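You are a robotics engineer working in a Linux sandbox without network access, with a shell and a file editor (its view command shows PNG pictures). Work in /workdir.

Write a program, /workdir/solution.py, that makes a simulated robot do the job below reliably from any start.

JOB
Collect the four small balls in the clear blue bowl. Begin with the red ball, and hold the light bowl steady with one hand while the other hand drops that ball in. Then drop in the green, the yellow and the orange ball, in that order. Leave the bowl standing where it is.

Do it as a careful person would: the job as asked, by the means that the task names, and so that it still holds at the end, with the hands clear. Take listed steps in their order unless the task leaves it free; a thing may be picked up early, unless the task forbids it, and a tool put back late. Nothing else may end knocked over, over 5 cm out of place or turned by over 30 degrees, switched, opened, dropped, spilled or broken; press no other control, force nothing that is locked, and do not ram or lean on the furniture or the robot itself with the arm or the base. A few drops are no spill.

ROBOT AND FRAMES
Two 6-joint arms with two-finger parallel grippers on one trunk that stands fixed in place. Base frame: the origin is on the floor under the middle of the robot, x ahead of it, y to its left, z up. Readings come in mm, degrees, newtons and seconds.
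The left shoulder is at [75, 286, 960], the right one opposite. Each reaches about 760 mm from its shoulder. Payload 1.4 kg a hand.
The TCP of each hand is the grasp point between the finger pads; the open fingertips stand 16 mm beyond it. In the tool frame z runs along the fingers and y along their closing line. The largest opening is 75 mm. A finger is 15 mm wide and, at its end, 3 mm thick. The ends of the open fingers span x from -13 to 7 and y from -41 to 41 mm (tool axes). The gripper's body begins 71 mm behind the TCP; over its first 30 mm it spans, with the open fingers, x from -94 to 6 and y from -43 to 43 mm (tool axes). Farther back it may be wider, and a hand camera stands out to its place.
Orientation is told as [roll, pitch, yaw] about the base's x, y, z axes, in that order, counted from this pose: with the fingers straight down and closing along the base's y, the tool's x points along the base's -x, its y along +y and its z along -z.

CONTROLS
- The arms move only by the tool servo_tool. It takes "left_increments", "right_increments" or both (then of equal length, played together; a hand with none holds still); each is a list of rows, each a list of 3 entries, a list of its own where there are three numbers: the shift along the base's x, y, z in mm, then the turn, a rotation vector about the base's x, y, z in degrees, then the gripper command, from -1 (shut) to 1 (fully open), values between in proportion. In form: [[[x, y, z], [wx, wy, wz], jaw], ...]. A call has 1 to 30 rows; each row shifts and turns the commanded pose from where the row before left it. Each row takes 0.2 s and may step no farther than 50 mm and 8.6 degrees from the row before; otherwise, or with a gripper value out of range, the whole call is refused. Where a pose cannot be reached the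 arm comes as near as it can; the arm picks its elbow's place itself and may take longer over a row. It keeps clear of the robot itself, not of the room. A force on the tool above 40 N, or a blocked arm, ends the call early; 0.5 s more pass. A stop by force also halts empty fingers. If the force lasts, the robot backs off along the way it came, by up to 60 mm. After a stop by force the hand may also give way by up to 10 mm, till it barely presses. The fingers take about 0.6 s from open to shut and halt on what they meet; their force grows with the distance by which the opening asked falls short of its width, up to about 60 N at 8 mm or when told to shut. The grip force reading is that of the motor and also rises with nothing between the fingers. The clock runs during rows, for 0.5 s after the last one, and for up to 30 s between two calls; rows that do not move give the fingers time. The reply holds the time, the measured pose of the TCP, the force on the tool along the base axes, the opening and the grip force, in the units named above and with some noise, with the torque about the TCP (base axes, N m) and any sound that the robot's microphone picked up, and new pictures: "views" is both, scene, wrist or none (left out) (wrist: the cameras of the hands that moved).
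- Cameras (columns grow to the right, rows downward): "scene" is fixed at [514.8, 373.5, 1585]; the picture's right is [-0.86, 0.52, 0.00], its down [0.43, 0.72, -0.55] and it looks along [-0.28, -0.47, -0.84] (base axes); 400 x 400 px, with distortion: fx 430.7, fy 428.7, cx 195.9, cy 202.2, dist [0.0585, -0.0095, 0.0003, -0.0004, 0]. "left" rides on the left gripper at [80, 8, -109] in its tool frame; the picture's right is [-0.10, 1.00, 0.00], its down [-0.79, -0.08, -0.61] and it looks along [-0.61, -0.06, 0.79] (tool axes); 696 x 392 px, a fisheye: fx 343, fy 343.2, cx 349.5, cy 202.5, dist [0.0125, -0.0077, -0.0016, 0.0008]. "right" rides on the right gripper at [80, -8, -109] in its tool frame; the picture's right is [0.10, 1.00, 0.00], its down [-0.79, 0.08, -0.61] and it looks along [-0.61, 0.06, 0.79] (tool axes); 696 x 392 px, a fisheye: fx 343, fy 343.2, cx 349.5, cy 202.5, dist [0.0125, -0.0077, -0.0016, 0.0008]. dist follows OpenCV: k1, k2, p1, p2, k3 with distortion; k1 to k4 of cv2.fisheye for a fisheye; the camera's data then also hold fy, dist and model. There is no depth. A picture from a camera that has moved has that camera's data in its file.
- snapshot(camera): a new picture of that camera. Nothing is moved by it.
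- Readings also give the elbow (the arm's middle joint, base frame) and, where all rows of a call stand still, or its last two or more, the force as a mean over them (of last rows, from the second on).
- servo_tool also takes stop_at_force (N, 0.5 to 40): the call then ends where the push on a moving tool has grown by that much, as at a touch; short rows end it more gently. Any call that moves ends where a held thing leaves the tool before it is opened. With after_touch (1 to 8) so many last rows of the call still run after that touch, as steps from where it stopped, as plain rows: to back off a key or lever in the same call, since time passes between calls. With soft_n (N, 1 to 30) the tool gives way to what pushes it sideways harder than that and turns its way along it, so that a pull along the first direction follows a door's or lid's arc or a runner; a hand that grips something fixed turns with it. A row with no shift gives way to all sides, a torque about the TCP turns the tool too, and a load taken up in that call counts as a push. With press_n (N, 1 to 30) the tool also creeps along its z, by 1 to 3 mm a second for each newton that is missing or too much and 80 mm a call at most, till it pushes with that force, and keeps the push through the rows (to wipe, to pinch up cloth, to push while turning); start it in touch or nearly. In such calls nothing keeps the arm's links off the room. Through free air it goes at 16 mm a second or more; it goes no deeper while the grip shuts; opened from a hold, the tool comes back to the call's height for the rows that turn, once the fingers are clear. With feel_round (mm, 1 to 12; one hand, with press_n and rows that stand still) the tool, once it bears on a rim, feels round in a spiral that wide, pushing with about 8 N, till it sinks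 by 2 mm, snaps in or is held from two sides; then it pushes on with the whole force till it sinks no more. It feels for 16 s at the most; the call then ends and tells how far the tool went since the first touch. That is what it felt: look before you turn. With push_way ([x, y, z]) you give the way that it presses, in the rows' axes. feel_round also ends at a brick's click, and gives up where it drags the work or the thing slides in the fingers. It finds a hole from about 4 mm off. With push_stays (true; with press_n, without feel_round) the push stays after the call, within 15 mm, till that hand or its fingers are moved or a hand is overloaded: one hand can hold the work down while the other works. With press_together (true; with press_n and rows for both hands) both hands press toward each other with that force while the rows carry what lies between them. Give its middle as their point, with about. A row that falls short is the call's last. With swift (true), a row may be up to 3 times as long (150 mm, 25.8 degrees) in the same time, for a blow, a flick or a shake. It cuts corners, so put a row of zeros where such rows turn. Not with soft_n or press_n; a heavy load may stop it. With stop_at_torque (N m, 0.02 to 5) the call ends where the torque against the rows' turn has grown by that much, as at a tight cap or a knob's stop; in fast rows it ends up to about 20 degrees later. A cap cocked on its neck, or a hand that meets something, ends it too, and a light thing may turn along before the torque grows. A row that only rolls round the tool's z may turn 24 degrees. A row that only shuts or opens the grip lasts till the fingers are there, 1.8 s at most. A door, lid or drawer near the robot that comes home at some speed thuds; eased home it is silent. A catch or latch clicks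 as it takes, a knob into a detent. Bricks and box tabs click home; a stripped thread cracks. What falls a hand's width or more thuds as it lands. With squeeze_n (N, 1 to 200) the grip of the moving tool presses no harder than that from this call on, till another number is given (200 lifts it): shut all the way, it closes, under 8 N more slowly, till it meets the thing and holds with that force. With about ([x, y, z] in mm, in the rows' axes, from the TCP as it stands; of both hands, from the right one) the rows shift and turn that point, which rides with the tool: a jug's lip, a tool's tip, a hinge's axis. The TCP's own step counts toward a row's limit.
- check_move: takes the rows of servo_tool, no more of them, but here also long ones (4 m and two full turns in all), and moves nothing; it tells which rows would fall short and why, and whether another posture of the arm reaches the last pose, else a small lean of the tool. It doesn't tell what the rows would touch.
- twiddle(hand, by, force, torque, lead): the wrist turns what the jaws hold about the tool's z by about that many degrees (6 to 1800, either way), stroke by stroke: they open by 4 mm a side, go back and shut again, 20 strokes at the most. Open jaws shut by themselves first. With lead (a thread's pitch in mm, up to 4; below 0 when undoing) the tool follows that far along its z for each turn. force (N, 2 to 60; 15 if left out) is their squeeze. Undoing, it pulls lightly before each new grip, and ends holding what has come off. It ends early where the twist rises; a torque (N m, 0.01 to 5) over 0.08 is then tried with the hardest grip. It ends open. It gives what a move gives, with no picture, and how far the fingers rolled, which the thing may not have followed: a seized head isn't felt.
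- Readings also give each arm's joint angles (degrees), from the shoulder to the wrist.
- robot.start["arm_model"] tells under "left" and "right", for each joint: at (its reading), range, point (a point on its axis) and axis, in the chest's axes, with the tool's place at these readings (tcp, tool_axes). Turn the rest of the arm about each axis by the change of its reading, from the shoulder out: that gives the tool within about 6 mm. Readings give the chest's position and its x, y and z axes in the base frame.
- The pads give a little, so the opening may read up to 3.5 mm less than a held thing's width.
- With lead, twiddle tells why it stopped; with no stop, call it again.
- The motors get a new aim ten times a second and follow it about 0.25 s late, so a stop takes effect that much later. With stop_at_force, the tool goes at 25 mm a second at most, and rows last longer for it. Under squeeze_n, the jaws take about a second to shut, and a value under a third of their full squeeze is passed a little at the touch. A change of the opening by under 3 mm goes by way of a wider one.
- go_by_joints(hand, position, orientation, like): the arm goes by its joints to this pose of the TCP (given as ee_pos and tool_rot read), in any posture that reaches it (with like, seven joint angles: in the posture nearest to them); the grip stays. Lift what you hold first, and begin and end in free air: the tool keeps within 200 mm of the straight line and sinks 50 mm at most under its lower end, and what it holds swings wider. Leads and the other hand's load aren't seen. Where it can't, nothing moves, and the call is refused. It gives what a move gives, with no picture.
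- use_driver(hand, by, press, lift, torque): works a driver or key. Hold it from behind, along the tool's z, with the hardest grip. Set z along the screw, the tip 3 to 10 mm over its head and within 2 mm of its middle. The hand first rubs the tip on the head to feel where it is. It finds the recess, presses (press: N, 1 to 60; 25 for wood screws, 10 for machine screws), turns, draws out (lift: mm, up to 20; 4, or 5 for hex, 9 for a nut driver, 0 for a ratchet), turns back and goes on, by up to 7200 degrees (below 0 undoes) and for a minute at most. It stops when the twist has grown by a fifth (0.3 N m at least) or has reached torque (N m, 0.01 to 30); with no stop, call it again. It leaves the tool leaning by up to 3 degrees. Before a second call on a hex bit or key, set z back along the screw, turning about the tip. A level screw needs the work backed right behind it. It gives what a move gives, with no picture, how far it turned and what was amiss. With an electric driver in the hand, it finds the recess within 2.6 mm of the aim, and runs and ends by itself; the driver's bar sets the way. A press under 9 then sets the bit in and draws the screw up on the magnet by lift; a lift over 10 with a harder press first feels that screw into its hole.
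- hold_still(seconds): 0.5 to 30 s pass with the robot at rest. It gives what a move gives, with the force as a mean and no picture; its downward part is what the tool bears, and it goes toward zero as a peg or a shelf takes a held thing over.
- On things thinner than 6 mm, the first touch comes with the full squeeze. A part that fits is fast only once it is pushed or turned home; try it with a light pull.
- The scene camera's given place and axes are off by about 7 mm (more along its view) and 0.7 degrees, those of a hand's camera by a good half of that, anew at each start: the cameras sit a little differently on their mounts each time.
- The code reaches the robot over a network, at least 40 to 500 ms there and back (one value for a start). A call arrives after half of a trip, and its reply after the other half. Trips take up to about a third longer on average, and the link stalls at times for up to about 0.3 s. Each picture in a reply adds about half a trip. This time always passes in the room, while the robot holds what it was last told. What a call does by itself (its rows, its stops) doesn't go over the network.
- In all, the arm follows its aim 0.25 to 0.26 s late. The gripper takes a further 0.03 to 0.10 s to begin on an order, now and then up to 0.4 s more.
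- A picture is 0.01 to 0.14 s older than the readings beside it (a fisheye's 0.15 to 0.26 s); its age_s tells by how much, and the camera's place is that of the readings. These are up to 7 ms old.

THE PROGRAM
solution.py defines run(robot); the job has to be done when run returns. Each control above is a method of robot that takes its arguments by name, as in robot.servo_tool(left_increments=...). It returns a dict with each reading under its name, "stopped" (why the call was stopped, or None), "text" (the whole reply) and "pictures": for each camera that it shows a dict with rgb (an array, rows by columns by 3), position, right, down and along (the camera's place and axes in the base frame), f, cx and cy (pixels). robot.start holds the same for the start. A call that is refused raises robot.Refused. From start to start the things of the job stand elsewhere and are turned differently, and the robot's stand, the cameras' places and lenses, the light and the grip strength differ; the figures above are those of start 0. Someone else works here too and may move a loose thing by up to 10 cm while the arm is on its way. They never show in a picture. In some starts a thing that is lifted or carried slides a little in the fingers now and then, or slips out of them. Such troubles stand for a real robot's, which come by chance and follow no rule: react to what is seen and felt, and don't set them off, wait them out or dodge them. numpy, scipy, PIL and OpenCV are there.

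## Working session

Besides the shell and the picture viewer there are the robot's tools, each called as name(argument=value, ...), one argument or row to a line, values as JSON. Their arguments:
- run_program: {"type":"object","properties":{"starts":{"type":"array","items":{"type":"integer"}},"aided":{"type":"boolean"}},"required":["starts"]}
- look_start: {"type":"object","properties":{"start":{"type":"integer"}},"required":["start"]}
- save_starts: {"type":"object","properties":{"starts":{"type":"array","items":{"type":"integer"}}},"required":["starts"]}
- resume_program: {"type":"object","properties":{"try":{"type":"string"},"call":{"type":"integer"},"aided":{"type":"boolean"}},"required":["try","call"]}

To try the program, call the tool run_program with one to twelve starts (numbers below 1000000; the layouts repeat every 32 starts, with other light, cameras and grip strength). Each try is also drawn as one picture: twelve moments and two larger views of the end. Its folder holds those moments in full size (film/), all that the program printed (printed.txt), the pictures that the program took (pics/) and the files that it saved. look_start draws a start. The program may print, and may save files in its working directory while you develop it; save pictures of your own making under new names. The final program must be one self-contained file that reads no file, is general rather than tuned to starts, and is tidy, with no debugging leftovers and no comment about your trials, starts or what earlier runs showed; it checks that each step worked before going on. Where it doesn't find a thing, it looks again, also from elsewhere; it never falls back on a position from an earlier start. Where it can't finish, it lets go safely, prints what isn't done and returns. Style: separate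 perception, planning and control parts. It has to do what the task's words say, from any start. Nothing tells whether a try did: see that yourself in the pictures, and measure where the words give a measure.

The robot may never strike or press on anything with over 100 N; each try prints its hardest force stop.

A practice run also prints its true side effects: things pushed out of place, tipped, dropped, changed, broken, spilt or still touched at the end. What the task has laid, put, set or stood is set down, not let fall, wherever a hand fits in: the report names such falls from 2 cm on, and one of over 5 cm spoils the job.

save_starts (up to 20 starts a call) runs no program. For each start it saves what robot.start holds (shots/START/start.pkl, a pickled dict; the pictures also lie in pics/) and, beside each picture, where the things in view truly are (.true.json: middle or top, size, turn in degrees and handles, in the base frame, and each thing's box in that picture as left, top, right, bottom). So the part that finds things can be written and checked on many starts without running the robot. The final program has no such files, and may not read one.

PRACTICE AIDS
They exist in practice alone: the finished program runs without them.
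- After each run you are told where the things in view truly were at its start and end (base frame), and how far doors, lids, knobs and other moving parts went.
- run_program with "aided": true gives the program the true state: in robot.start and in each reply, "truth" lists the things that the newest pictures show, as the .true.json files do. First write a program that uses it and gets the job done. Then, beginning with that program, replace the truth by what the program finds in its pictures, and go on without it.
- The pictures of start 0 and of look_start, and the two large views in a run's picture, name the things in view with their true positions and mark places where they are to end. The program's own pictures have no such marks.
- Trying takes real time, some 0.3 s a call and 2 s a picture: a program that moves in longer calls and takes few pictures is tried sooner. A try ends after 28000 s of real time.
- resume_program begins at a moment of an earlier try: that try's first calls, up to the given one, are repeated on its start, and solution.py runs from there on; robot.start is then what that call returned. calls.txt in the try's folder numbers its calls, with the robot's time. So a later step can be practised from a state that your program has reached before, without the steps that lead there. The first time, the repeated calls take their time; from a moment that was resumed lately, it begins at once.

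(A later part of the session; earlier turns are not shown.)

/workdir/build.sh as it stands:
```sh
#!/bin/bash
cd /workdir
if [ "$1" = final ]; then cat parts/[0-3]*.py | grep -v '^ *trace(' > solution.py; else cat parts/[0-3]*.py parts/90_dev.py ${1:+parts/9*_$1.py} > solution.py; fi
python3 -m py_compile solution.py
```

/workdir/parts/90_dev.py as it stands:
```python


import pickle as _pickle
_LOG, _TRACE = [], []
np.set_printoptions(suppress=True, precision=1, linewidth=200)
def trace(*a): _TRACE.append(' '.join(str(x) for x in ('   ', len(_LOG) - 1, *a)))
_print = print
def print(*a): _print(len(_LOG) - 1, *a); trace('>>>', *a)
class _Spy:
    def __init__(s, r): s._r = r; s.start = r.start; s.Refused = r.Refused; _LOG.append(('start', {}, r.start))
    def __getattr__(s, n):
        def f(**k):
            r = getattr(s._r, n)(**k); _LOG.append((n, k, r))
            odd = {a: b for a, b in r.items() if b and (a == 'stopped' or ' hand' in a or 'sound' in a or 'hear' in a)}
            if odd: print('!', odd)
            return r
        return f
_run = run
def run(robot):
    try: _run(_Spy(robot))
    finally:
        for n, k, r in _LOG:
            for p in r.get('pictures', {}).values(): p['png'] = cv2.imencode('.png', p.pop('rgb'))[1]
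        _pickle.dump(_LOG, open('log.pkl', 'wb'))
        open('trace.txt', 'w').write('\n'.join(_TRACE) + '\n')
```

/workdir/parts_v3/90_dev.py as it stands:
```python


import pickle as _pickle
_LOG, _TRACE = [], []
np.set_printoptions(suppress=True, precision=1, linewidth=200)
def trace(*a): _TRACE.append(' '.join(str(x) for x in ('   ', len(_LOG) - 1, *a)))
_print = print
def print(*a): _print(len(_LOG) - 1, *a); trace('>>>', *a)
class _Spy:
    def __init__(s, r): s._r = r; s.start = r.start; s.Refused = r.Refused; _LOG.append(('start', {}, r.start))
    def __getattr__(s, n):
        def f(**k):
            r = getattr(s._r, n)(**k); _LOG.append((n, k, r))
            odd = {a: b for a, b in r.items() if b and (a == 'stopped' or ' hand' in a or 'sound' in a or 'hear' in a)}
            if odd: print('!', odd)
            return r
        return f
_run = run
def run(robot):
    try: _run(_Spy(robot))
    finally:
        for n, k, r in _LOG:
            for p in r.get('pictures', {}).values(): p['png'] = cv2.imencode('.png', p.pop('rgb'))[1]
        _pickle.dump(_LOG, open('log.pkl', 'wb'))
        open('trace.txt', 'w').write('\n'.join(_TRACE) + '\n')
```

```bash
cd /workdir && cat parts/10_perc.py parts/11_tips.py parts/12_world.py; cat tools.py | head -60
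```

```text
# ======================================================================================
# Perception
# ======================================================================================

HUE_RANGES = {"red": (-30, 9), "orange": (14, 36), "yellow": (38, 72), "green": (105, 160)}
EDGE_LOSS = 0.2     # pixels by which a ball's shaded edge lies inside its true outline


class View:
    """A picture with its camera's geometry."""

    def __init__(self, picture, shift=(0.0, 0.0, 0.0)):
        self.rgb = picture["rgb"].astype(np.float32)
        self.origin = np.asarray(picture["position"], float) + shift
        self.axes = unit([picture["right"], picture["down"], picture["along"]])
        self.focal = np.array([picture["f"], picture.get("fy", picture["f"])])
        self.centre = np.array([picture["cx"], picture["cy"]])
        self.fisheye = picture.get("model") == "fisheye"
        self.dist = np.asarray(picture.get("dist", np.zeros(5)), float)

    def _stretch(self, angle):
        return 1 + angle ** 2 * np.polyval(self.dist[3::-1], angle ** 2)

    def _distort(self, xy):
        k1, k2, p1, p2, k3 = self.dist
        x, y = xy[..., 0], xy[..., 1]
        r2 = np.minimum(x * x + y * y, 1.5)
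        radial = 1 + r2 * (k1 + r2 * (k2 + r2 * k3))
        return np.stack([x * radial + 2 * p1 * x * y + p2 * (r2 + 2 * x * x),
                         y * radial + 2 * p2 * x * y + p1 * (r2 + 2 * y * y)], -1)

    def project(self, points):
        local = (np.asarray(points, float) - self.origin) @ self.axes.T
        if self.fisheye:
            off_axis = np.maximum(np.linalg.norm(local[..., :2], axis=-1, keepdims=True), 1e-9)
            angle = np.minimum(np.arctan2(off_axis, local[..., 2:]), 1.6)
            xy = local[..., :2] / off_axis * angle * self._stretch(angle)
        else:
            xy = self._distort(local[..., :2] / np.maximum(local[..., 2:], 1.0))
        return xy * self.focal + self.centre

    def rays(self, pixels):
        seen = (np.asarray(pixels, float) - self.centre) / self.focal
        if self.fisheye:
            radius = np.maximum(np.linalg.norm(seen, axis=-1, keepdims=True), 1e-9)
            angle = radius
            for _ in range(5):
                angle = radius / self._stretch(angle)
            local = np.concatenate([seen / radius * np.sin(angle), np.cos(angle)], -1)
        else:
            xy = seen
            for _ in range(5):
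                xy = xy + seen - self._distort(xy)
            local = np.concatenate([xy, np.ones_like(xy[..., :1])], -1)
        return unit(local @ self.axes)

    def at_height(self, point, height):
        """Where the line of sight through a point meets a level plane."""
        sight = point - self.origin
        return self.origin + sight * (height - self.origin[2]) / min(sight[2], -1e-6)

    def shows(self, pixels, border=2):
        size = np.array(self.rgb.shape[1::-1])
        return np.all((pixels >= border) & (pixels <= size - 1 - border), axis=-1)


def sample(image, pixels):
    return map_coordinates(image, [pixels[..., 1], pixels[..., 0]], order=1, mode="nearest")


def peak_positions(profiles):
    """Sub-sample index and height of the highest point in each row."""
    rows = np.arange(len(profiles))
    index = np.clip(profiles.argmax(axis=1), 1, profiles.shape[1] - 2)
    before, top, after = (profiles[rows, index + k] for k in (-1, 0, 1))
    bend = np.minimum(before - 2 * top + after, -1e-6)
    return index + np.clip((before - after) / (2 * bend), -1, 1), top


@dataclass
class Ball:
    centre: np.ndarray
    outline: float      # share of the outline that was seen
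    pixels: float       # radius in the picture


def colour_mask(view, colour, min_saturation=0.42):
    hue, saturation, value = cv2.split(cv2.cvtColor(view.rgb / 255, cv2.COLOR_RGB2HSV))
    low, high = HUE_RANGES[colour]
    return ((hue - low) % 360 <= high - low) & (saturation > min_saturation) & (value > 0.15)


def fit_cone(rays, tolerance):
    """The round cone that most rays lie on and fewest lie outside of: axis, half angle, share."""
    picks = np.random.default_rng(0).integers(len(rays), size=(300, 3))
    a, b, c = (rays[picks[:, k]] for k in range(3))
    axes = np.cross(b - a, c - a)
    axes /= np.maximum(np.linalg.norm(axes, axis=1, keepdims=True), 1e-12)
    axes *= np.sign(np.sum(axes * a, axis=1, keepdims=True))
    angles = np.arccos(np.clip(axes @ rays.T, -1, 1))
    misses = angles - angles[np.arange(len(picks)), picks[:, 0], None]
    score = np.exp(-(misses / tolerance) ** 2).sum(axis=1) - (misses > 2 * tolerance).sum(axis=1)
    score[angles.max(axis=1) > 0.8] = -np.inf
    miss = misses[score.argmax()]
    for _ in range(3):
        on_cone = np.abs(miss) < 1.5 * tolerance
        if on_cone.sum() < 8:
            return None
        plane = np.linalg.lstsq(rays[on_cone], np.ones(on_cone.sum()), rcond=None)[0]
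        axis, half_angle = unit(plane), np.arccos(min(1 / np.linalg.norm(plane), 1.0))
        miss = np.arccos(np.clip(rays @ axis, -1, 1)) - half_angle
    return axis, half_angle, on_cone.sum()


def fit_ball(view, blob):
    """A ball's place from the outline of a coloured blob; its range follows from its size."""
    rows, columns = np.nonzero(blob)
    middle = np.array([columns.mean(), rows.mean()])
    reach = np.hypot(columns - middle[0], rows - middle[1]).max() + 4
    tint = np.median(view.rgb[rows, columns], axis=0)
    strength = view.rgb @ unit(tint - tint.mean()).astype(np.float32)
    spokes = circle(np.zeros(3), UP, 1.0, 72)[:, :2]
    steps = np.arange(0, reach, 0.25)
    lines = middle + spokes[:, None] * steps[:, None]
    profiles = cv2.GaussianBlur(sample(strength, lines), (13, 1), 2.0)
    inside = sample(blob.astype(np.float32), lines) > 0.5
    last = len(steps) - 1 - inside[:, ::-1].argmax(axis=1)
    fall = -np.gradient(profiles, axis=1) * (np.abs(np.arange(len(steps)) - last[:, None]) <= 12)
    index, _ = peak_positions(fall)
    edge = middle + spokes * 0.25 * index[:, None]
    edge = edge[inside.any(axis=1) & view.shows(edge)]
    if len(edge) < 20:
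        return None
    cone = fit_cone(view.rays(edge), (0.35 + 0.008 * reach) / view.focal[0])
    if cone is None or cone[1] < 2 / view.focal[0]:
        return None
    axis, half_angle, count = cone
    half_angle += EDGE_LOSS / view.focal[0]
    return Ball(view.origin + axis * BALL_RADIUS / np.sin(half_angle), count / len(spokes),
                half_angle * view.focal[0])


def find_balls(view, colour):
    """All round, ball-like blobs of one colour, the clearest first."""
    mask = colour_mask(view, colour).astype(np.uint8)
    mask = cv2.morphologyEx(mask, cv2.MORPH_OPEN, np.ones((3, 3), np.uint8))
    count, labels, stats, _ = cv2.connectedComponentsWithStats(mask)
    saturation = 1 - view.rgb.min(axis=2) / np.maximum(view.rgb.max(axis=2), 1)
    balls = []
    for label in range(1, count):
        _, _, width, height, area = stats[label]
        if not 25 <= area <= 9000 or area < 0.3 * max(width, height) ** 2:
            continue
        blob = labels == label
        if np.percentile(saturation[blob], 75) < 0.5:
            continue
        ball = fit_ball(view, blob)
        if ball is not None and ball.outline > 0.4:
            balls.append(ball)
    return sorted(balls, key=lambda ball: -ball.outline)


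@dataclass
class Rim:
    centre: np.ndarray
    normal: np.ndarray
    outline: float      # share of the ring that was seen


def blue_lines(view):
    """How much bluer each pixel is than its surroundings."""
    red, green, blue = cv2.split(cv2.GaussianBlur(view.rgb, (0, 0), 0.7))
    blueness = np.maximum(blue - np.maximum(red, green), 0) / (blue + 30)
    size = 19 if view.fisheye else 7
    kernel = cv2.getStructuringElement(cv2.MORPH_ELLIPSE, (size, size))
    return cv2.morphologyEx(blueness, cv2.MORPH_TOPHAT, kernel)


def guess_rims(view, lines, low, high, count):
    """Level rings of the rim's size, between two heights, that many blue lines lie on; the best first."""
    cell = 3.0
    nearest, farthest = max(view.origin[2] - high, 30), max(view.origin[2] - low, 35)
    depth = np.sqrt(nearest * farthest)
    xs, ys = np.arange(-100, 900, cell), np.arange(-800, 800, cell)
    grid = np.stack([*np.meshgrid(xs, ys), np.full((len(ys), len(xs)), view.origin[2] - depth)], -1)
    pixels = view.project(grid)
    usable = view.shows(pixels) & (level_distance(grid, view.origin) < 5 * depth)
    plan = (sample(np.minimum(lines, 0.15), pixels) * usable).astype(np.float32)
    guesses = []
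    for below in np.geomspace(nearest, farthest, 2 + int(np.log(farthest / nearest) / 0.04)):
        radius = RIM_RADIUS * depth / below
        span = cell * np.arange(-int(radius / cell) - 4, int(radius / cell) + 5)
        ring = np.exp(-0.5 * ((np.hypot(*np.meshgrid(span, span)) - radius) / 3.0) ** 2)
        votes = cv2.filter2D(plan, -1, ring / ring.sum(), borderType=cv2.BORDER_CONSTANT)
        index = np.unravel_index(votes.argmax(), votes.shape)
        guesses.append(Rim(view.at_height(grid[index], view.origin[2] - below), UP, votes[index]))
    distinct = []
    for guess in sorted(guesses, key=lambda guess: -guess.outline):
        if all(np.linalg.norm(guess.centre - kept.centre) > 12 for kept in distinct):
            distinct.append(guess)
    return distinct[:count]


def fit_rim(view, lines, guess):
    """Pull a ring, free to tilt a little, onto the blue line near it."""
    lean_allowed = 5.0 if view.fisheye else 0.7
    state = np.array([*guess.centre, *np.degrees(np.cross(UP, guess.normal))[:2]])
    count = 120

    def normal_of(state):
        return turn([state[3], state[4], 0]) @ UP

    def misses(state, rays):
        normal = normal_of(state)
        reach = (state[:3] - view.origin) @ normal / (rays @ normal)
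        off = np.linalg.norm(view.origin + rays * reach[:, None] - state[:3], axis=1) - RIM_RADIUS
        return np.concatenate([off / scale, state[3:] / lean_allowed])

    for band in (16.0, 12.0, 8.0, 5.0, 4.0):
        scale = max(0.5, np.linalg.norm(state[:3] - view.origin) / view.focal[0] * 0.6)
        outward = circle(np.zeros(3), normal_of(state), 1.0, count)
        steps = np.linspace(-1, 1, 41) * max(band, 5 * scale)
        points = state[:3] + outward[:, None] * (RIM_RADIUS + steps)[:, None]
        pixels = view.project(points)
        profiles = sample(lines, pixels) * view.shows(pixels)
        index, height = peak_positions(cv2.GaussianBlur(profiles, (9, 1), 1.5))
        found = (height > 0.04) & (index > 1) & (index < len(steps) - 2)
        if found.sum() < 0.2 * count:
            return None
        radii = RIM_RADIUS + np.interp(index[found], np.arange(len(steps)), steps)
        rays = unit(state[:3] + outward[found] * radii[:, None] - view.origin)
        fit = least_squares(misses, state, args=(rays,), loss="cauchy", f_scale=band / 4, max_nfev=25)
        state = fit.x
    return Rim(state[:3], normal_of(state), np.sum(np.abs(fit.fun[:-2]) < 2) / count)


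def find_rim(view, low, high, last=None):
    """The bowl's rim between two heights; last is where it was seen before."""
    lines = blue_lines(view)
    guesses = guess_rims(view, lines, low, high, 4 if view.fisheye else 2) + ([last] if last else [])
    rims = [fit_rim(view, lines, guess) for guess in guesses]
    rims = [rim for rim in rims if rim is not None and rim.outline > 0.4
            and low - 20 < rim.centre[2] < high + 20 and rim.normal[2] > np.cos(np.radians(12))]
    return max(rims, key=lambda rim: rim.outline, default=None)
# Outline of the two fingertips in the right hand's picture, in pixels from the tip, clockwise.
TIP_OUTLINES = (np.array([[-28.3, 33], [-2.3, 0], [3, 0.6], [4.6, 12], [4.1, 30]]),
                np.array([[-9.6, 35], [-9.2, 20.5], [-3.7, 0.7], [1.8, 0.3], [25, 35]]))
TIP_POINTS = np.array([[6.6, -39.1, 15.8], [6.6, 39.1, 15.8]])


def find_tip(view, outline, guess):
    """Pixel of the dark wedge with this outline near a guess, and the contrast of its weakest side."""
    brightness = np.log(cv2.GaussianBlur(view.rgb.max(axis=2), (0, 0), 0.8) + 10)
    span = np.arange(-26, 26.1, 0.5)
    places = guess + np.stack(np.meshgrid(span, span), -1)
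    middle = outline.mean(axis=0)
    sides = []
    for start, end in zip(outline[:-1], outline[1:]):
        outward = unit([end[1] - start[1], start[0] - end[0]])
        outward *= np.sign(outward @ (start - middle))
        points = np.linspace(start, end, 8)[1:-1, None, None] + places
        step = sample(brightness, points + outward) - sample(brightness, points - outward)
        sides.append(np.tanh(step / 0.4).mean(axis=0))
    score = np.sum(sides, axis=0)
    index = np.unravel_index(score.argmax(), score.shape)
    return places[index], min(side[index] for side in sides)


def mount_error(view, hand, position, rotation):
    """How far the hand's camera sits from its given place (tool axes), seen from the open fingertips."""
    outlines = TIP_OUTLINES if hand == "right" else [o * [-1, 1] for o in TIP_OUTLINES[::-1]]
    tips = position + TIP_POINTS @ rotation.T
    pixels, contrasts = zip(*(find_tip(view, o, g) for o, g in zip(outlines, view.project(tips))))
    first, second = view.rays(np.array(pixels))
    gap = tips[1] - tips[0]
    ranges = np.linalg.lstsq(np.column_stack([-first, second]), gap, rcond=None)[0]
    skew = np.linalg.norm(second * ranges[1] - first * ranges[0] - gap)
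    seen = view.origin + (first * ranges[0] + second * ranges[1]) / 2
    error = (tips.mean(axis=0) - seen) @ rotation
    return error if min(contrasts) > 0.2 and skew < 2 and np.linalg.norm(error) < 16 else None




@dataclass
class Sighting:
    place: np.ndarray
    spread: float       # how far off it may be
    found: object = None


class World:
    """Where the table top, the bowl's rim and the balls were last seen."""

    def __init__(self):
        self.known = {}
        self.table = None
        self._table_heights = []
        self._scene_errors = []
        self._last_rims = {}

    @property
    def bowl(self):
        """The middle of the bowl's foot."""
        return np.append(self.known["bowl"].place[:2], self.table)

    def ball(self, colour):
        return np.append(self.known[colour].place[:2], self.table + BALL_RADIUS)

    def forget(self, name):
        self.known.pop(name, None)

    def update(self, scene, hand_views):
        """Take in a scene view (or None) and {hand: (view, TCP)}; return what the hands' cameras show."""
        far = self._from_scene(scene) if scene else {}
        near = {}
        for hand, (view, tcp) in hand_views.items():
            for name, seen in self._from_hand(hand, view, tcp).items():
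                if name not in near or seen.spread < near[name].spread:
                    near[name] = seen
        for name in far.keys() & near.keys():
            error = (near[name].place - far[name].place) * [1, 1, 0]
            if near[name].spread < 12 and np.linalg.norm(error) < 50:
                self._scene_errors.append(error)
        for name, seen in far.items():
            if self._scene_errors:
                seen = Sighting(seen.place + np.median(self._scene_errors, axis=0), 10.0)
            self._note(name, seen)
        for name, seen in near.items():
            self._note(name, seen)
        return near

    def _note(self, name, seen):
        old = self.known.get(name)
        if (old is None or seen.spread <= max(old.spread, 13)
                or level_distance(seen.place, old.place) > 1.5 * (seen.spread + old.spread)):
            self.known[name] = seen

    def _note_rim_height(self, height, spread):
        self._table_heights.append((height - RIM_HEIGHT, spread))
        heights, spreads = np.array(self._table_heights).T
        self.table = np.average(heights, weights=spreads ** -3)

    def _rim_heights(self):
        return (600, 1000) if self.table is None else (self.table + RIM_HEIGHT - 28, self.table + RIM_HEIGHT + 28)

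    def _lying_ball(self, view, colour, slack):
        """The clearest ball of this colour that lies about at the table's height, near the robot."""
        for ball in find_balls(view, colour) if self.table is not None else ():
            sight = np.linalg.norm(ball.centre - view.origin)
            level = abs(ball.centre[2] - self.table - BALL_RADIUS) < 22 + slack * sight
            if level and ball.centre[0] < 800 and abs(ball.centre[1]) < 850 and (ball.outline > 0.6 or sight < 260):
                return ball
        return None

    def _from_scene(self, view):
        seen = {}
        rim = find_rim(view, *self._rim_heights())
        if rim is not None:
            self._note_rim_height(rim.centre[2], 14.0)
            seen["bowl"] = Sighting(view.at_height(rim.centre, self.table + RIM_HEIGHT), 20.0)
        for colour in ORDER:
            ball = self._lying_ball(view, colour, 0.12)
            if ball is not None:
                seen[colour] = Sighting(view.at_height(ball.centre, self.table + BALL_RADIUS), 20.0)
        return seen

    def _from_hand(self, hand, view, tcp):
        def sighting(thing):
            spread = (2 + 0.07 * np.linalg.norm(thing.centre - tcp)) / min(thing.outline + 0.3, 1)
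            return Sighting(thing.centre, spread, thing)

        seen = {}
        rim = find_rim(view, *self._rim_heights(), self._last_rims.get(hand))
        if rim is not None:
            seen["bowl"] = sighting(rim)
            self._last_rims[hand] = rim
            self._note_rim_height(rim.centre[2], seen["bowl"].spread)
        for colour in ORDER:
            ball = self._lying_ball(view, colour, 0.08)
            if ball is not None:
                seen[colour] = sighting(ball)
        return seen


def balls_in_bowl(sightings):
    """The colours that one picture from above shows within the bowl."""
    bowl = sightings.get("bowl")
    return {colour for colour in ORDER
            if bowl and colour in sightings and level_distance(sightings[colour].place, bowl.place) < 42}
import pickle, json, numpy as np, cv2, glob
def load(s):
    d=pickle.load(open(f'shots/{s}/start.pkl','rb'))
    th={}
    for c in ['scene','left','right']:
        for t in json.load(open(f'shots/{s}/pics/000_{c}.true.json'))['things']:
            th[(t['name'],tuple(t['centre']))]=t
    return d,list(th.values())
def sheet(ims,cols,name,scale=1):
    h,w=ims[0].shape[:2]
    rows=(len(ims)+cols-1)//cols
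    out=np.zeros((rows*h,cols*w,3),np.uint8)
    for i,im in enumerate(ims): out[i//cols*h:i//cols*h+h,i%cols*w:i%cols*w+w]=im
    if scale!=1: out=cv2.resize(out,None,fx=scale,fy=scale,interpolation=cv2.INTER_AREA if scale<1 else cv2.INTER_CUBIC)
    cv2.imwrite(name,out[...,::-1])
def getlog(run):
    L=pickle.load(open(glob.glob(f'runs/{run}*/log.pkl')[0],'rb'))
    for n,k,r in L:
        for p in r.get('pictures',{}).values(): p['rgb']=cv2.imdecode(p['png'],1)
    return L
def show(L,idx,cols=3,scale=1,name='view/a.png'):
    ims=[]
    for i in idx:
        want=None
        if isinstance(i,tuple): i,want=i
        for c,p in L[i][2]['pictures'].items():
            if (want is None and c=='scene') or (want and c!=want): continue
            im=np.zeros((400,696,3),np.uint8); a=p['rgb']; im[:a.shape[0],:a.shape[1]]=a
            cv2.putText(im,f'{i} {c}',(5,385),0,.8,(0,255,0),2); ims.append(im)
    sheet(ims,cols,name,scale)
def table(L,a=0,b=None):
    for i,(n,k,r) in list(enumerate(L))[a:b]:
        if 'time' not in r: continue
        h='left' if 'left_increments' in k else 'right'
        bowl=[(t['centre'],t.get('tilt')) for t in r.get('truth',[]) if t['name']=='bowl']
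        print(i,r['time'],h[0],len(k.get(h+'_increments',[])),r[h+'_ee_pos'],r[h+'_tool_rot'],'F',r[h+'_force'],'o',r['left_opening'],r['right_opening'],'g',r[h+'_finger_force'],bowl or '',r['stopped'] or '')
```

run_program(
  starts=[6,7,10,11,15,16],
  aided=true,
)

```text
start 6: the program ran to its end; ended at 220 s after 103 calls; force stops 0; side effects: none; picture: runs/018_start6/film.png
truly, at the start (base frame, mm): ball middle [588.0, -178.0, 753.0], turned -21.0 degrees; bowl middle [378.0, -33.0, 778.0], turned -29.0 degrees; ball middle [416.0, 194.0, 753.0], turned 147.0 degrees; ball middle [617.0, -283.0, 753.0], turned 107.0 degrees; ball middle [476.0, 110.0, 753.0], turned 82.0 degrees
truly, at the end (base frame, mm): ball middle [378.0, -58.0, 757.0], turned 7.0 degrees; bowl middle [380.0, -35.0, 778.0], turned -27.0 degrees; ball middle [386.0, -11.0, 757.0], turned -153.0 degrees; ball middle [355.0, -39.0, 757.0], turned 65.0 degrees; ball middle [402.0, -33.0, 757.0], turned -9.0 degrees
truly, parts that move: laptop enter key slides from 0 (shut) to 2 (open) mm: -0 at the start, -0 to -0 on the way, -0 at the end; laptop power button slides from 0 (shut) to 1 (open) mm: -0 at the start, -0 to -0 on the way, -0 at the end
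103 All four balls are in the bowl.

start 7: the program ran to its end; ended at 195 s after 100 calls; force stops 0; side effects: none; picture: runs/018_start7/film.png
truly, at the start (base frame, mm): ball middle [392.0, 85.0, 753.0], turned -55.0 degrees; bowl middle [231.0, 202.0, 778.0], turned 100.0 degrees; ball middle [83.0, 499.0, 753.0], turned 84.0 degrees; ball middle [320.0, 94.0, 753.0], turned 135.0 degrees; ball middle [247.0, 398.0, 753.0], turned -48.0 degrees
truly, at the end (base frame, mm): ball middle [256.0, 194.0, 757.0], turned 96.0 degrees; bowl middle [231.0, 199.0, 778.0], turned 101.0 degrees; ball middle [210.0, 214.0, 757.0], turned 97.0 degrees; ball middle [229.0, 194.0, 757.0], turned -118.0 degrees; ball middle [223.0, 207.0, 779.0], turned -126.0 degrees; plastic table sheet middle [548.0, 477.0, 741.0], its own corners [[33.0, 686.0, 740.0], [768.0, -53.0, 740.0], [1084.0, 265.0, 740.0], [473.0, 878.0, 740.0]], 100% lying open
100 All four balls are in the bowl.

start 10: the program ran to its end; ended at 207 s after 108 calls; force stops 0; side effects: none; picture: runs/018_start10/film.png
truly, at the start (base frame, mm): ball middle [494.0, -319.0, 753.0], turned 135.0 degrees; bowl middle [514.0, -68.0, 778.0], turned 165.0 degrees; ball middle [433.0, 82.0, 753.0], turned 22.0 degrees; ball middle [394.0, -223.0, 753.0], turned 4.0 degrees; ball middle [455.0, 322.0, 753.0], turned -152.0 degrees
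truly, at the end (base frame, mm): ball middle [511.0, -45.0, 757.0], turned -134.0 degrees; bowl middle [513.0, -71.0, 778.0], turned 166.0 degrees; ball middle [522.0, -95.0, 757.0], turned 52.0 degrees; ball middle [490.0, -61.0, 757.0], turned 108.0 degrees; ball middle [514.0, -71.0, 763.0], turned -134.0 degrees; ball tray middle [675.0, -535.0, 753.0], turned -90.0 degrees
108 All four balls are in the bowl.

start 11: the program ran to its end; ended at 219 s after 102 calls; force stops 0; side effects: none; picture: runs/018_start11/film.png
truly, at the start (base frame, mm): ball middle [456.0, -274.0, 753.0], turned 29.0 degrees; bowl middle [342.0, 32.0, 778.0], turned 79.0 degrees; ball middle [472.0, 4.0, 753.0], turned -31.0 degrees; ball middle [370.0, -190.0, 753.0], turned -126.0 degrees; ball middle [503.0, 185.0, 753.0], turned 120.0 degrees
truly, at the end (base frame, mm): ball middle [363.0, 16.0, 757.0], turned 27.0 degrees; bowl middle [342.0, 31.0, 778.0], turned 80.0 degrees; ball middle [318.0, 41.0, 757.0], turned -94.0 degrees; ball middle [356.0, 47.0, 757.0], turned -5.0 degrees; ball middle [330.0, 9.0, 757.0], turned -166.0 degrees; ball tray middle [625.0, -535.0, 753.0], turned -90.0 degrees
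102 All four balls are in the bowl.

start 15: the program ran to its end; ended at 217 s after 102 calls; force stops 0; side effects: none; picture: runs/018_start15/film.png
truly, at the start (base frame, mm): ball middle [488.0, -235.0, 753.0], turned 21.0 degrees; bowl middle [507.0, -15.0, 778.0], turned 40.0 degrees; ball middle [554.0, 158.0, 753.0], turned 90.0 degrees; ball middle [514.0, -293.0, 753.0], turned -43.0 degrees; ball middle [380.0, 179.0, 753.0], turned -69.0 degrees
truly, at the end (base frame, mm): ball middle [518.0, 3.0, 757.0], turned -116.0 degrees; bowl middle [505.0, -19.0, 778.0], turned 41.0 degrees; ball middle [500.0, -39.0, 757.0], turned 33.0 degrees; ball middle [479.0, -19.0, 757.0], turned -93.0 degrees; ball middle [522.0, -24.0, 757.0], turned -96.0 degrees
102 All four balls are in the bowl.

start 16: the program ran to its end; ended at 198 s after 104 calls; force stops 0; side effects: none; picture: runs/018_start16/film.png
truly, at the start (base frame, mm): ball middle [567.0, -117.0, 753.0], turned -27.0 degrees; bowl middle [469.0, 61.0, 778.0], turned 164.0 degrees; ball middle [439.0, 239.0, 753.0], turned 76.0 degrees; ball middle [576.0, -273.0, 753.0], turned 84.0 degrees; ball middle [500.0, 172.0, 753.0], turned 99.0 degrees
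truly, at the end (base frame, mm): ball middle [474.0, 36.0, 757.0], turned -180.0 degrees; bowl middle [466.0, 60.0, 778.0], turned 165.0 degrees; ball middle [447.0, 77.0, 757.0], turned -37.0 degrees; ball middle [484.0, 79.0, 757.0], turned -159.0 degrees; ball middle [466.0, 60.0, 763.0], turned 23.0 degrees; ball tray middle [675.0, -485.0, 753.0], turned -90.0 degrees
104 All four balls are in the bowl.
```

```bash
cd /workdir && for d in runs/018_*; do echo $d; grep -h ' rest ' $d/trace.txt | awk '{printf "%s ", $3}'; echo; done; grep -h jump runs/018_start15/trace.txt | head -50
```

```text
runs/018_start10
0.0 0.1 0.3 0.1 0.1 0.1 0.1 0.1 0.2 0.1 0.6 0.1 0.0 0.1 0.1 0.1 0.2 0.1 0.0 0.1 0.0 0.1 0.1 0.0 0.1 0.0 0.1 0.0 0.4 0.1 0.1 0.0 0.2 0.1 0.1 0.1 0.3 0.1 0.1 0.1 0.2 0.3 0.2 
runs/018_start11
0.1 0.0 0.0 0.1 0.1 0.1 0.0 0.1 0.1 0.1 0.1 0.2 0.0 0.1 0.2 0.0 0.0 0.1 0.2 0.0 0.1 0.2 0.1 0.1 0.1 0.1 0.1 0.0 0.1 0.1 0.5 0.0 0.1 0.1 0.5 0.0 0.2 0.1 0.1 
runs/018_start15
0.1 0.1 0.0 0.0 0.1 0.1 0.1 0.2 0.1 0.1 0.0 0.1 0.1 0.1 0.1 0.0 0.1 0.1 0.1 0.1 0.1 0.2 0.1 0.1 0.2 0.0 0.0 0.0 0.1 0.0 0.1 0.0 0.1 0.0 0.1 0.2 0.1 0.4 0.1 
runs/018_start16
0.6 0.0 0.0 0.0 0.1 0.1 0.1 0.0 0.0 0.1 0.0 0.0 0.0 0.0 0.0 0.4 0.0 0.1 0.1 0.0 0.1 0.0 0.1 0.1 0.1 0.1 0.1 0.0 0.2 0.1 0.0 0.2 0.2 0.1 0.0 0.1 0.1 0.0 0.1 0.1 
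runs/018_start6
0.1 0.2 0.5 0.0 0.1 0.1 0.0 0.1 0.1 0.3 0.1 0.0 0.4 0.0 0.1 0.0 0.0 0.1 0.1 0.1 0.1 0.1 0.1 2.1 0.1 0.5 0.1 0.1 0.1 0.1 0.1 0.4 0.0 0.2 0.0 0.1 0.1 0.0 0.1 
runs/018_start7
0.0 0.1 0.0 0.0 0.1 0.1 0.0 0.1 0.0 0.1 0.0 0.0 0.1 0.0 0.1 0.1 0.1 0.0 0.0 0.1 0.1 0.1 0.1 0.1 0.1 0.1 0.0 0.1 0.1 0.0 0.1 0.0 0.0 0.0 0.1 0.1 0.1 0.0 0.1 
    6 jump bowl 40 [  5.1 -23.2  13.6] 69
    9 jump bowl 20 [0.5 0.3 0.7] 62
    11 jump bowl 20 [ 1.1  0.1 -0.5] 67
    13 jump bowl 12 [ 0.8  0.1 -0.2] 69
    15 jump bowl 12 [1.1 0.2 2.2] 69
    17 jump red 40 [-1.5  0.8  0.4] 70
    20 jump red 20 [ 3.6 -1.  -0.5] 76
    22 jump red 20 [ 2.4 -0.2 -1.2] 78
    24 jump red 12 [ 0.8 -0.3  0.4] 77
    28 jump bowl 40 [ 3.  -3.8 -2.9] 79
    30 jump bowl 20 [1.1 0.4 0.7] 73
    41 jump green 40 [-2.8  1.6 -0.5] 66
    44 jump green 20 [ 2.3  0.2 -0.5] 70
    46 jump green 20 [ 3.   1.4 -0.9] 74
    48 jump green 12 [ 1.2  0.1 -0.3] 74
    52 jump bowl 40 [-0.3  9.1 -0.1] 71
    54 jump bowl 20 [ 1.7  1.6 -1.1] 75
    62 jump yellow 40 [-2.4 -0.   0.7] 71
    65 jump yellow 20 [ 3.4  0.3 -1. ] 78
    67 jump yellow 20 [ 2.2 -0.3 -0.3] 80
    69 jump yellow 12 [ 1.2 -0.5 -0.5] 80
    73 jump bowl 40 [-1.4 -3.3 -1.4] 67
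    75 jump bowl 20 [ 2.9 -1.2  0.1] 68
    83 jump orange 40 [-5.9 -0.7  5.5] 97
    86 jump orange 20 [ 2.  -0.2 -1. ] 102
    88 jump orange 20 [ 1.9 -0.3 -1.2] 105
    90 jump orange 12 [1.2 1.7 0.2] 105
    94 jump bowl 40 [0.4 7.5 0.4] 71
    96 jump bowl 20 [ 2.5  1.5 -0.5] 73
```

```bash
cd /workdir && sed -i 's/^SEED, P_WHEN = .*/SEED, P_WHEN = 1, [0.15, 0.85, 0.0, 0.0]/' parts/91_slip.py && ./build.sh slip && tail -4 solution.py
```

```text
        return f
SEED, P_WHEN = 1, [0.15, 0.85, 0.0, 0.0]
_run2 = _run
def _run(robot): _run2(_Slipper(robot))
```

run_program(
  starts=[15,6,7,11,16,10,29,3],
  aided=true,
)

```text
start 15: the program ran to its end; ended at 373 s after 178 calls; force stops 0; side effects: none; picture: runs/019_start15/film.png
truly, at the start (base frame, mm): ball middle [488.0, -235.0, 753.0], turned 21.0 degrees; bowl middle [507.0, -15.0, 778.0], turned 40.0 degrees; ball middle [554.0, 158.0, 753.0], turned 90.0 degrees; ball middle [514.0, -293.0, 753.0], turned -43.0 degrees; ball middle [380.0, 179.0, 753.0], turned -69.0 degrees
truly, at the end (base frame, mm): ball middle [517.0, 4.0, 757.0], turned -81.0 degrees; bowl middle [506.0, -19.0, 778.0], turned 43.0 degrees; ball middle [511.0, -26.0, 757.0], turned -173.0 degrees; ball middle [483.0, -8.0, 757.0], turned 177.0 degrees; ball middle [503.0, -9.0, 775.0], turned -70.0 degrees; ball tray middle [675.0, -535.0, 753.0], turned -90.0 degrees
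27 ! {'heard': 'thud'}
29 Trying again: the right hand was stopped: injected slip.
69 ! {'heard': 'thud'}
71 Trying again: the left hand was stopped: injected slip.
109 Trying again: the right hand was stopped: injected slip.
146 ! {'heard': 'thud'}
148 Trying again: the left hand was stopped: injected slip.
178 All four balls are in the bowl.

start 6: the program ran to its end; ended at 370 s after 178 calls; force stops 0; side effects: none; picture: runs/019_start6/film.png
truly, at the start (base frame, mm): ball middle [588.0, -178.0, 753.0], turned -21.0 degrees; bowl middle [378.0, -33.0, 778.0], turned -29.0 degrees; ball middle [416.0, 194.0, 753.0], turned 147.0 degrees; ball middle [617.0, -283.0, 753.0], turned 107.0 degrees; ball middle [476.0, 110.0, 753.0], turned 82.0 degrees
truly, at the end (base frame, mm): ball middle [367.0, -57.0, 757.0], turned 5.0 degrees; bowl middle [379.0, -35.0, 778.0], turned -27.0 degrees; ball middle [386.0, -10.0, 757.0], turned -97.0 degrees; ball middle [392.0, -49.0, 757.0], turned -166.0 degrees; ball middle [357.0, -23.0, 757.0], turned 134.0 degrees
truly, parts that move: laptop enter key slides from 0 (shut) to 2 (open) mm: -0 at the start, -0 to -0 on the way, -0 at the end; laptop power button slides from 0 (shut) to 1 (open) mm: -0 at the start, -0 to -0 on the way, -0 at the end
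27 ! {'heard': 'thud'}
29 Trying again: the right hand was stopped: injected slip.
69 ! {'heard': 'thud'}
71 Trying again: the left hand was stopped: injected slip.
112 ! {'heard': 'thud'}
114 Trying again: the right hand was stopped: injected slip.
151 ! {'heard': 'thud'}
153 Trying again: the left hand was stopped: injected slip.
178 All four balls are in the bowl.

start 7: the program ran to its end; ended at 340 s after 177 calls; force stops 0; side effects: none; picture: runs/019_start7/film.png
truly, at the start (base frame, mm): ball middle [392.0, 85.0, 753.0], turned -55.0 degrees; bowl middle [231.0, 202.0, 778.0], turned 100.0 degrees; ball middle [83.0, 499.0, 753.0], turned 84.0 degrees; ball middle [320.0, 94.0, 753.0], turned 135.0 degrees; ball middle [247.0, 398.0, 753.0], turned -48.0 degrees
truly, at the end (base frame, mm): ball middle [247.0, 219.0, 757.0], turned -178.0 degrees; bowl middle [229.0, 202.0, 778.0], turned 103.0 degrees; ball middle [247.0, 183.0, 757.0], turned -87.0 degrees; ball middle [220.0, 180.0, 757.0], turned 32.0 degrees; ball middle [220.0, 223.0, 757.0], turned 108.0 degrees; plastic table sheet middle [548.0, 477.0, 741.0], its own corners [[33.0, 686.0, 740.0], [768.0, -53.0, 740.0], [1084.0, 265.0, 740.0], [473.0, 878.0, 740.0]], 100% lying open
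27 ! {'heard': 'thud'}
29 Trying again: the right hand was stopped: injected slip.
35 Trying again: the red ball does not show under the hand.
73 ! {'heard': 'thud'}
75 Trying again: the left hand was stopped: injected slip.
111 ! {'heard': 'thud'}
113 Trying again: the left hand was stopped: injected slip.
152 Trying again: the left hand was stopped: injected slip.
177 All four balls are in the bowl.

start 11: the program ran to its end; ended at 368 s after 176 calls; force stops 0; side effects: none; picture: runs/019_start11/film.png
truly, at the start (base frame, mm): ball middle [456.0, -274.0, 753.0], turned 29.0 degrees; bowl middle [342.0, 32.0, 778.0], turned 79.0 degrees; ball middle [472.0, 4.0, 753.0], turned -31.0 degrees; ball middle [370.0, -190.0, 753.0], turned -126.0 degrees; ball middle [503.0, 185.0, 753.0], turned 120.0 degrees
truly, at the end (base frame, mm): ball middle [358.0, 11.0, 757.0], turned -1.0 degrees; bowl middle [341.0, 31.0, 778.0], turned 79.0 degrees; ball middle [318.0, 19.0, 757.0], turned 99.0 degrees; ball middle [357.0, 52.0, 757.0], turned 28.0 degrees; ball middle [341.0, 31.0, 761.0], turned 119.0 degrees; ball tray middle [625.0, -535.0, 753.0], turned -90.0 degrees
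28 Trying again: the right hand was stopped: injected slip.
68 ! {'heard': 'thud'}
70 Trying again: the left hand was stopped: injected slip.
110 ! {'heard': 'thud'}
112 Trying again: the right hand was stopped: injected slip.
151 Trying again: the left hand was stopped: injected slip.
176 All four balls are in the bowl.

start 16: the program ran to its end; ended at 294 s after 157 calls; force stops 0; side effects: none; picture: runs/019_start16/film.png
truly, at the start (base frame, mm): ball middle [567.0, -117.0, 753.0], turned -27.0 degrees; bowl middle [469.0, 61.0, 778.0], turned 164.0 degrees; ball middle [439.0, 239.0, 753.0], turned 76.0 degrees; ball middle [576.0, -273.0, 753.0], turned 84.0 degrees; ball middle [500.0, 172.0, 753.0], turned 99.0 degrees
truly, at the end (base frame, mm): ball middle [467.0, 39.0, 757.0], turned -113.0 degrees; bowl middle [469.0, 57.0, 778.0], turned 165.0 degrees; ball middle [445.0, 53.0, 757.0], turned -65.0 degrees; ball middle [492.0, 48.0, 757.0], turned 156.0 degrees; ball middle [467.0, 71.0, 757.0], turned 9.0 degrees
27 ! {'heard': 'thud'}
29 Trying again: the right hand was stopped: injected slip.
70 Trying again: the left hand was stopped: injected slip.
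109 ! {'heard': 'thud'}
111 Trying again: the right hand was stopped: injected slip.
150 Trying again: the left hand was stopped: injected slip.
157 All four balls are in the bowl.

start 10: the program ran to its end; ended at 989 s after 495 calls; force stops 0; side effects: none; picture: runs/019_start10/film.png
truly, at the start (base frame, mm): ball middle [494.0, -319.0, 753.0], turned 135.0 degrees; bowl middle [514.0, -68.0, 778.0], turned 165.0 degrees; ball middle [433.0, 82.0, 753.0], turned 22.0 degrees; ball middle [394.0, -223.0, 753.0], turned 4.0 degrees; ball middle [455.0, 322.0, 753.0], turned -152.0 degrees
truly, at the end (base frame, mm): ball middle [502.0, -87.0, 757.0], turned 124.0 degrees; bowl middle [514.0, -75.0, 778.0], turned 165.0 degrees; ball middle [529.0, -55.0, 757.0], turned -20.0 degrees; ball middle [518.0, -73.0, 773.0], turned 99.0 degrees
29 Trying again: the right hand was stopped: injected slip.
73 ! {'heard': 'thud'}
75 Trying again: the right hand was stopped: injected slip.
112 Trying again: the right hand was stopped: injected slip.
151 Trying again: the left hand was stopped: injected slip.
217 Trying again: the yellow ball is not where it was.
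223 Trying again: no hand can get at the yellow ball.
261 Trying again: no hand can get at the yellow ball.
301 Trying again: no hand can get at the yellow ball.
339 Trying again: no hand can get at the yellow ball.
379 Trying again: the yellow ball does not show under the hand.
418 Trying again: no hand can get at the yellow ball.
457 Trying again: no hand can get at the yellow ball.
495 Trying again: no hand can get at the yellow ball.
495 Stopping: the yellow ball could not be brought in.
495 Not in the bowl: yellow.

start 29: the program ran to its end; ended at 366 s after 190 calls; force stops 0; side effects: none; picture: runs/019_start29/film.png
truly, at the start (base frame, mm): ball middle [554.0, -215.0, 753.0], turned -56.0 degrees; bowl middle [451.0, 79.0, 778.0], turned -42.0 degrees; ball middle [529.0, 281.0, 753.0], turned -113.0 degrees; ball middle [517.0, -293.0, 753.0], turned -83.0 degrees; ball middle [561.0, 353.0, 753.0], turned 21.0 degrees
truly, at the end (base frame, mm): ball middle [456.0, 53.0, 757.0], turned -84.0 degrees; bowl middle [450.0, 71.0, 778.0], turned -48.0 degrees; ball middle [431.0, 83.0, 757.0], turned 3.0 degrees; ball middle [461.0, 85.0, 757.0], turned -148.0 degrees; ball middle [447.0, 71.0, 774.0], turned 95.0 degrees
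truly, parts that move: laptop power button slides from 0 (shut) to 1 (open) mm: -0 at the start, -0 to -0 on the way, -0 at the end; laptop enter key slides from 0 (shut) to 2 (open) mm: -0 at the start, -0 to -0 on the way, -0 at the end
27 ! {'heard': 'thud'}
29 Trying again: the right hand was stopped: injected slip.
70 ! {'heard': 'thud'}
72 Trying again: the left hand was stopped: injected slip.
111 ! {'heard': 'thud'}
113 Trying again: the right hand was stopped: injected slip.
152 Trying again: the left hand was stopped: injected slip.
158 Trying again: the orange ball does not show under the hand.
162 Trying again: the orange ball does not show under the hand.
166 Trying again: the orange ball does not show under the hand.
190 All four balls are in the bowl.

start 3: the program ran to its end; ended at 420 s after 180 calls; force stops 0; side effects: none; picture: runs/019_start3/film.png
truly, at the start (base frame, mm): ball middle [560.0, -191.0, 753.0], turned 76.0 degrees; bowl middle [471.0, -43.0, 778.0], turned 65.0 degrees; ball middle [506.0, 97.0, 753.0], turned 107.0 degrees; ball middle [391.0, -173.0, 753.0], turned 160.0 degrees; ball middle [394.0, 96.0, 753.0], turned 165.0 degrees
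truly, at the end (base frame, mm): ball middle [471.0, -67.0, 757.0], turned 100.0 degrees; bowl middle [475.0, -48.0, 778.0], turned 65.0 degrees; ball middle [474.0, -22.0, 757.0], turned -56.0 degrees; ball middle [452.0, -39.0, 757.0], turned -53.0 degrees; ball middle [493.0, -47.0, 757.0], turned 132.0 degrees
truly, parts that move: laptop enter key slides from 0 (shut) to 2 (open) mm: -0 at the start, -0 to -0 on the way, -0 at the end
29 ! {'heard': 'thud'}
31 Trying again: the right hand was stopped: injected slip.
73 ! {'heard': 'thud'}
75 Trying again: the left hand was stopped: injected slip.
114 ! {'heard': 'thud'}
116 Trying again: the right hand was stopped: injected slip.
153 ! {'heard': 'thud'}
155 Trying again: the left hand was stopped: injected slip.
180 All four balls are in the bowl.
```

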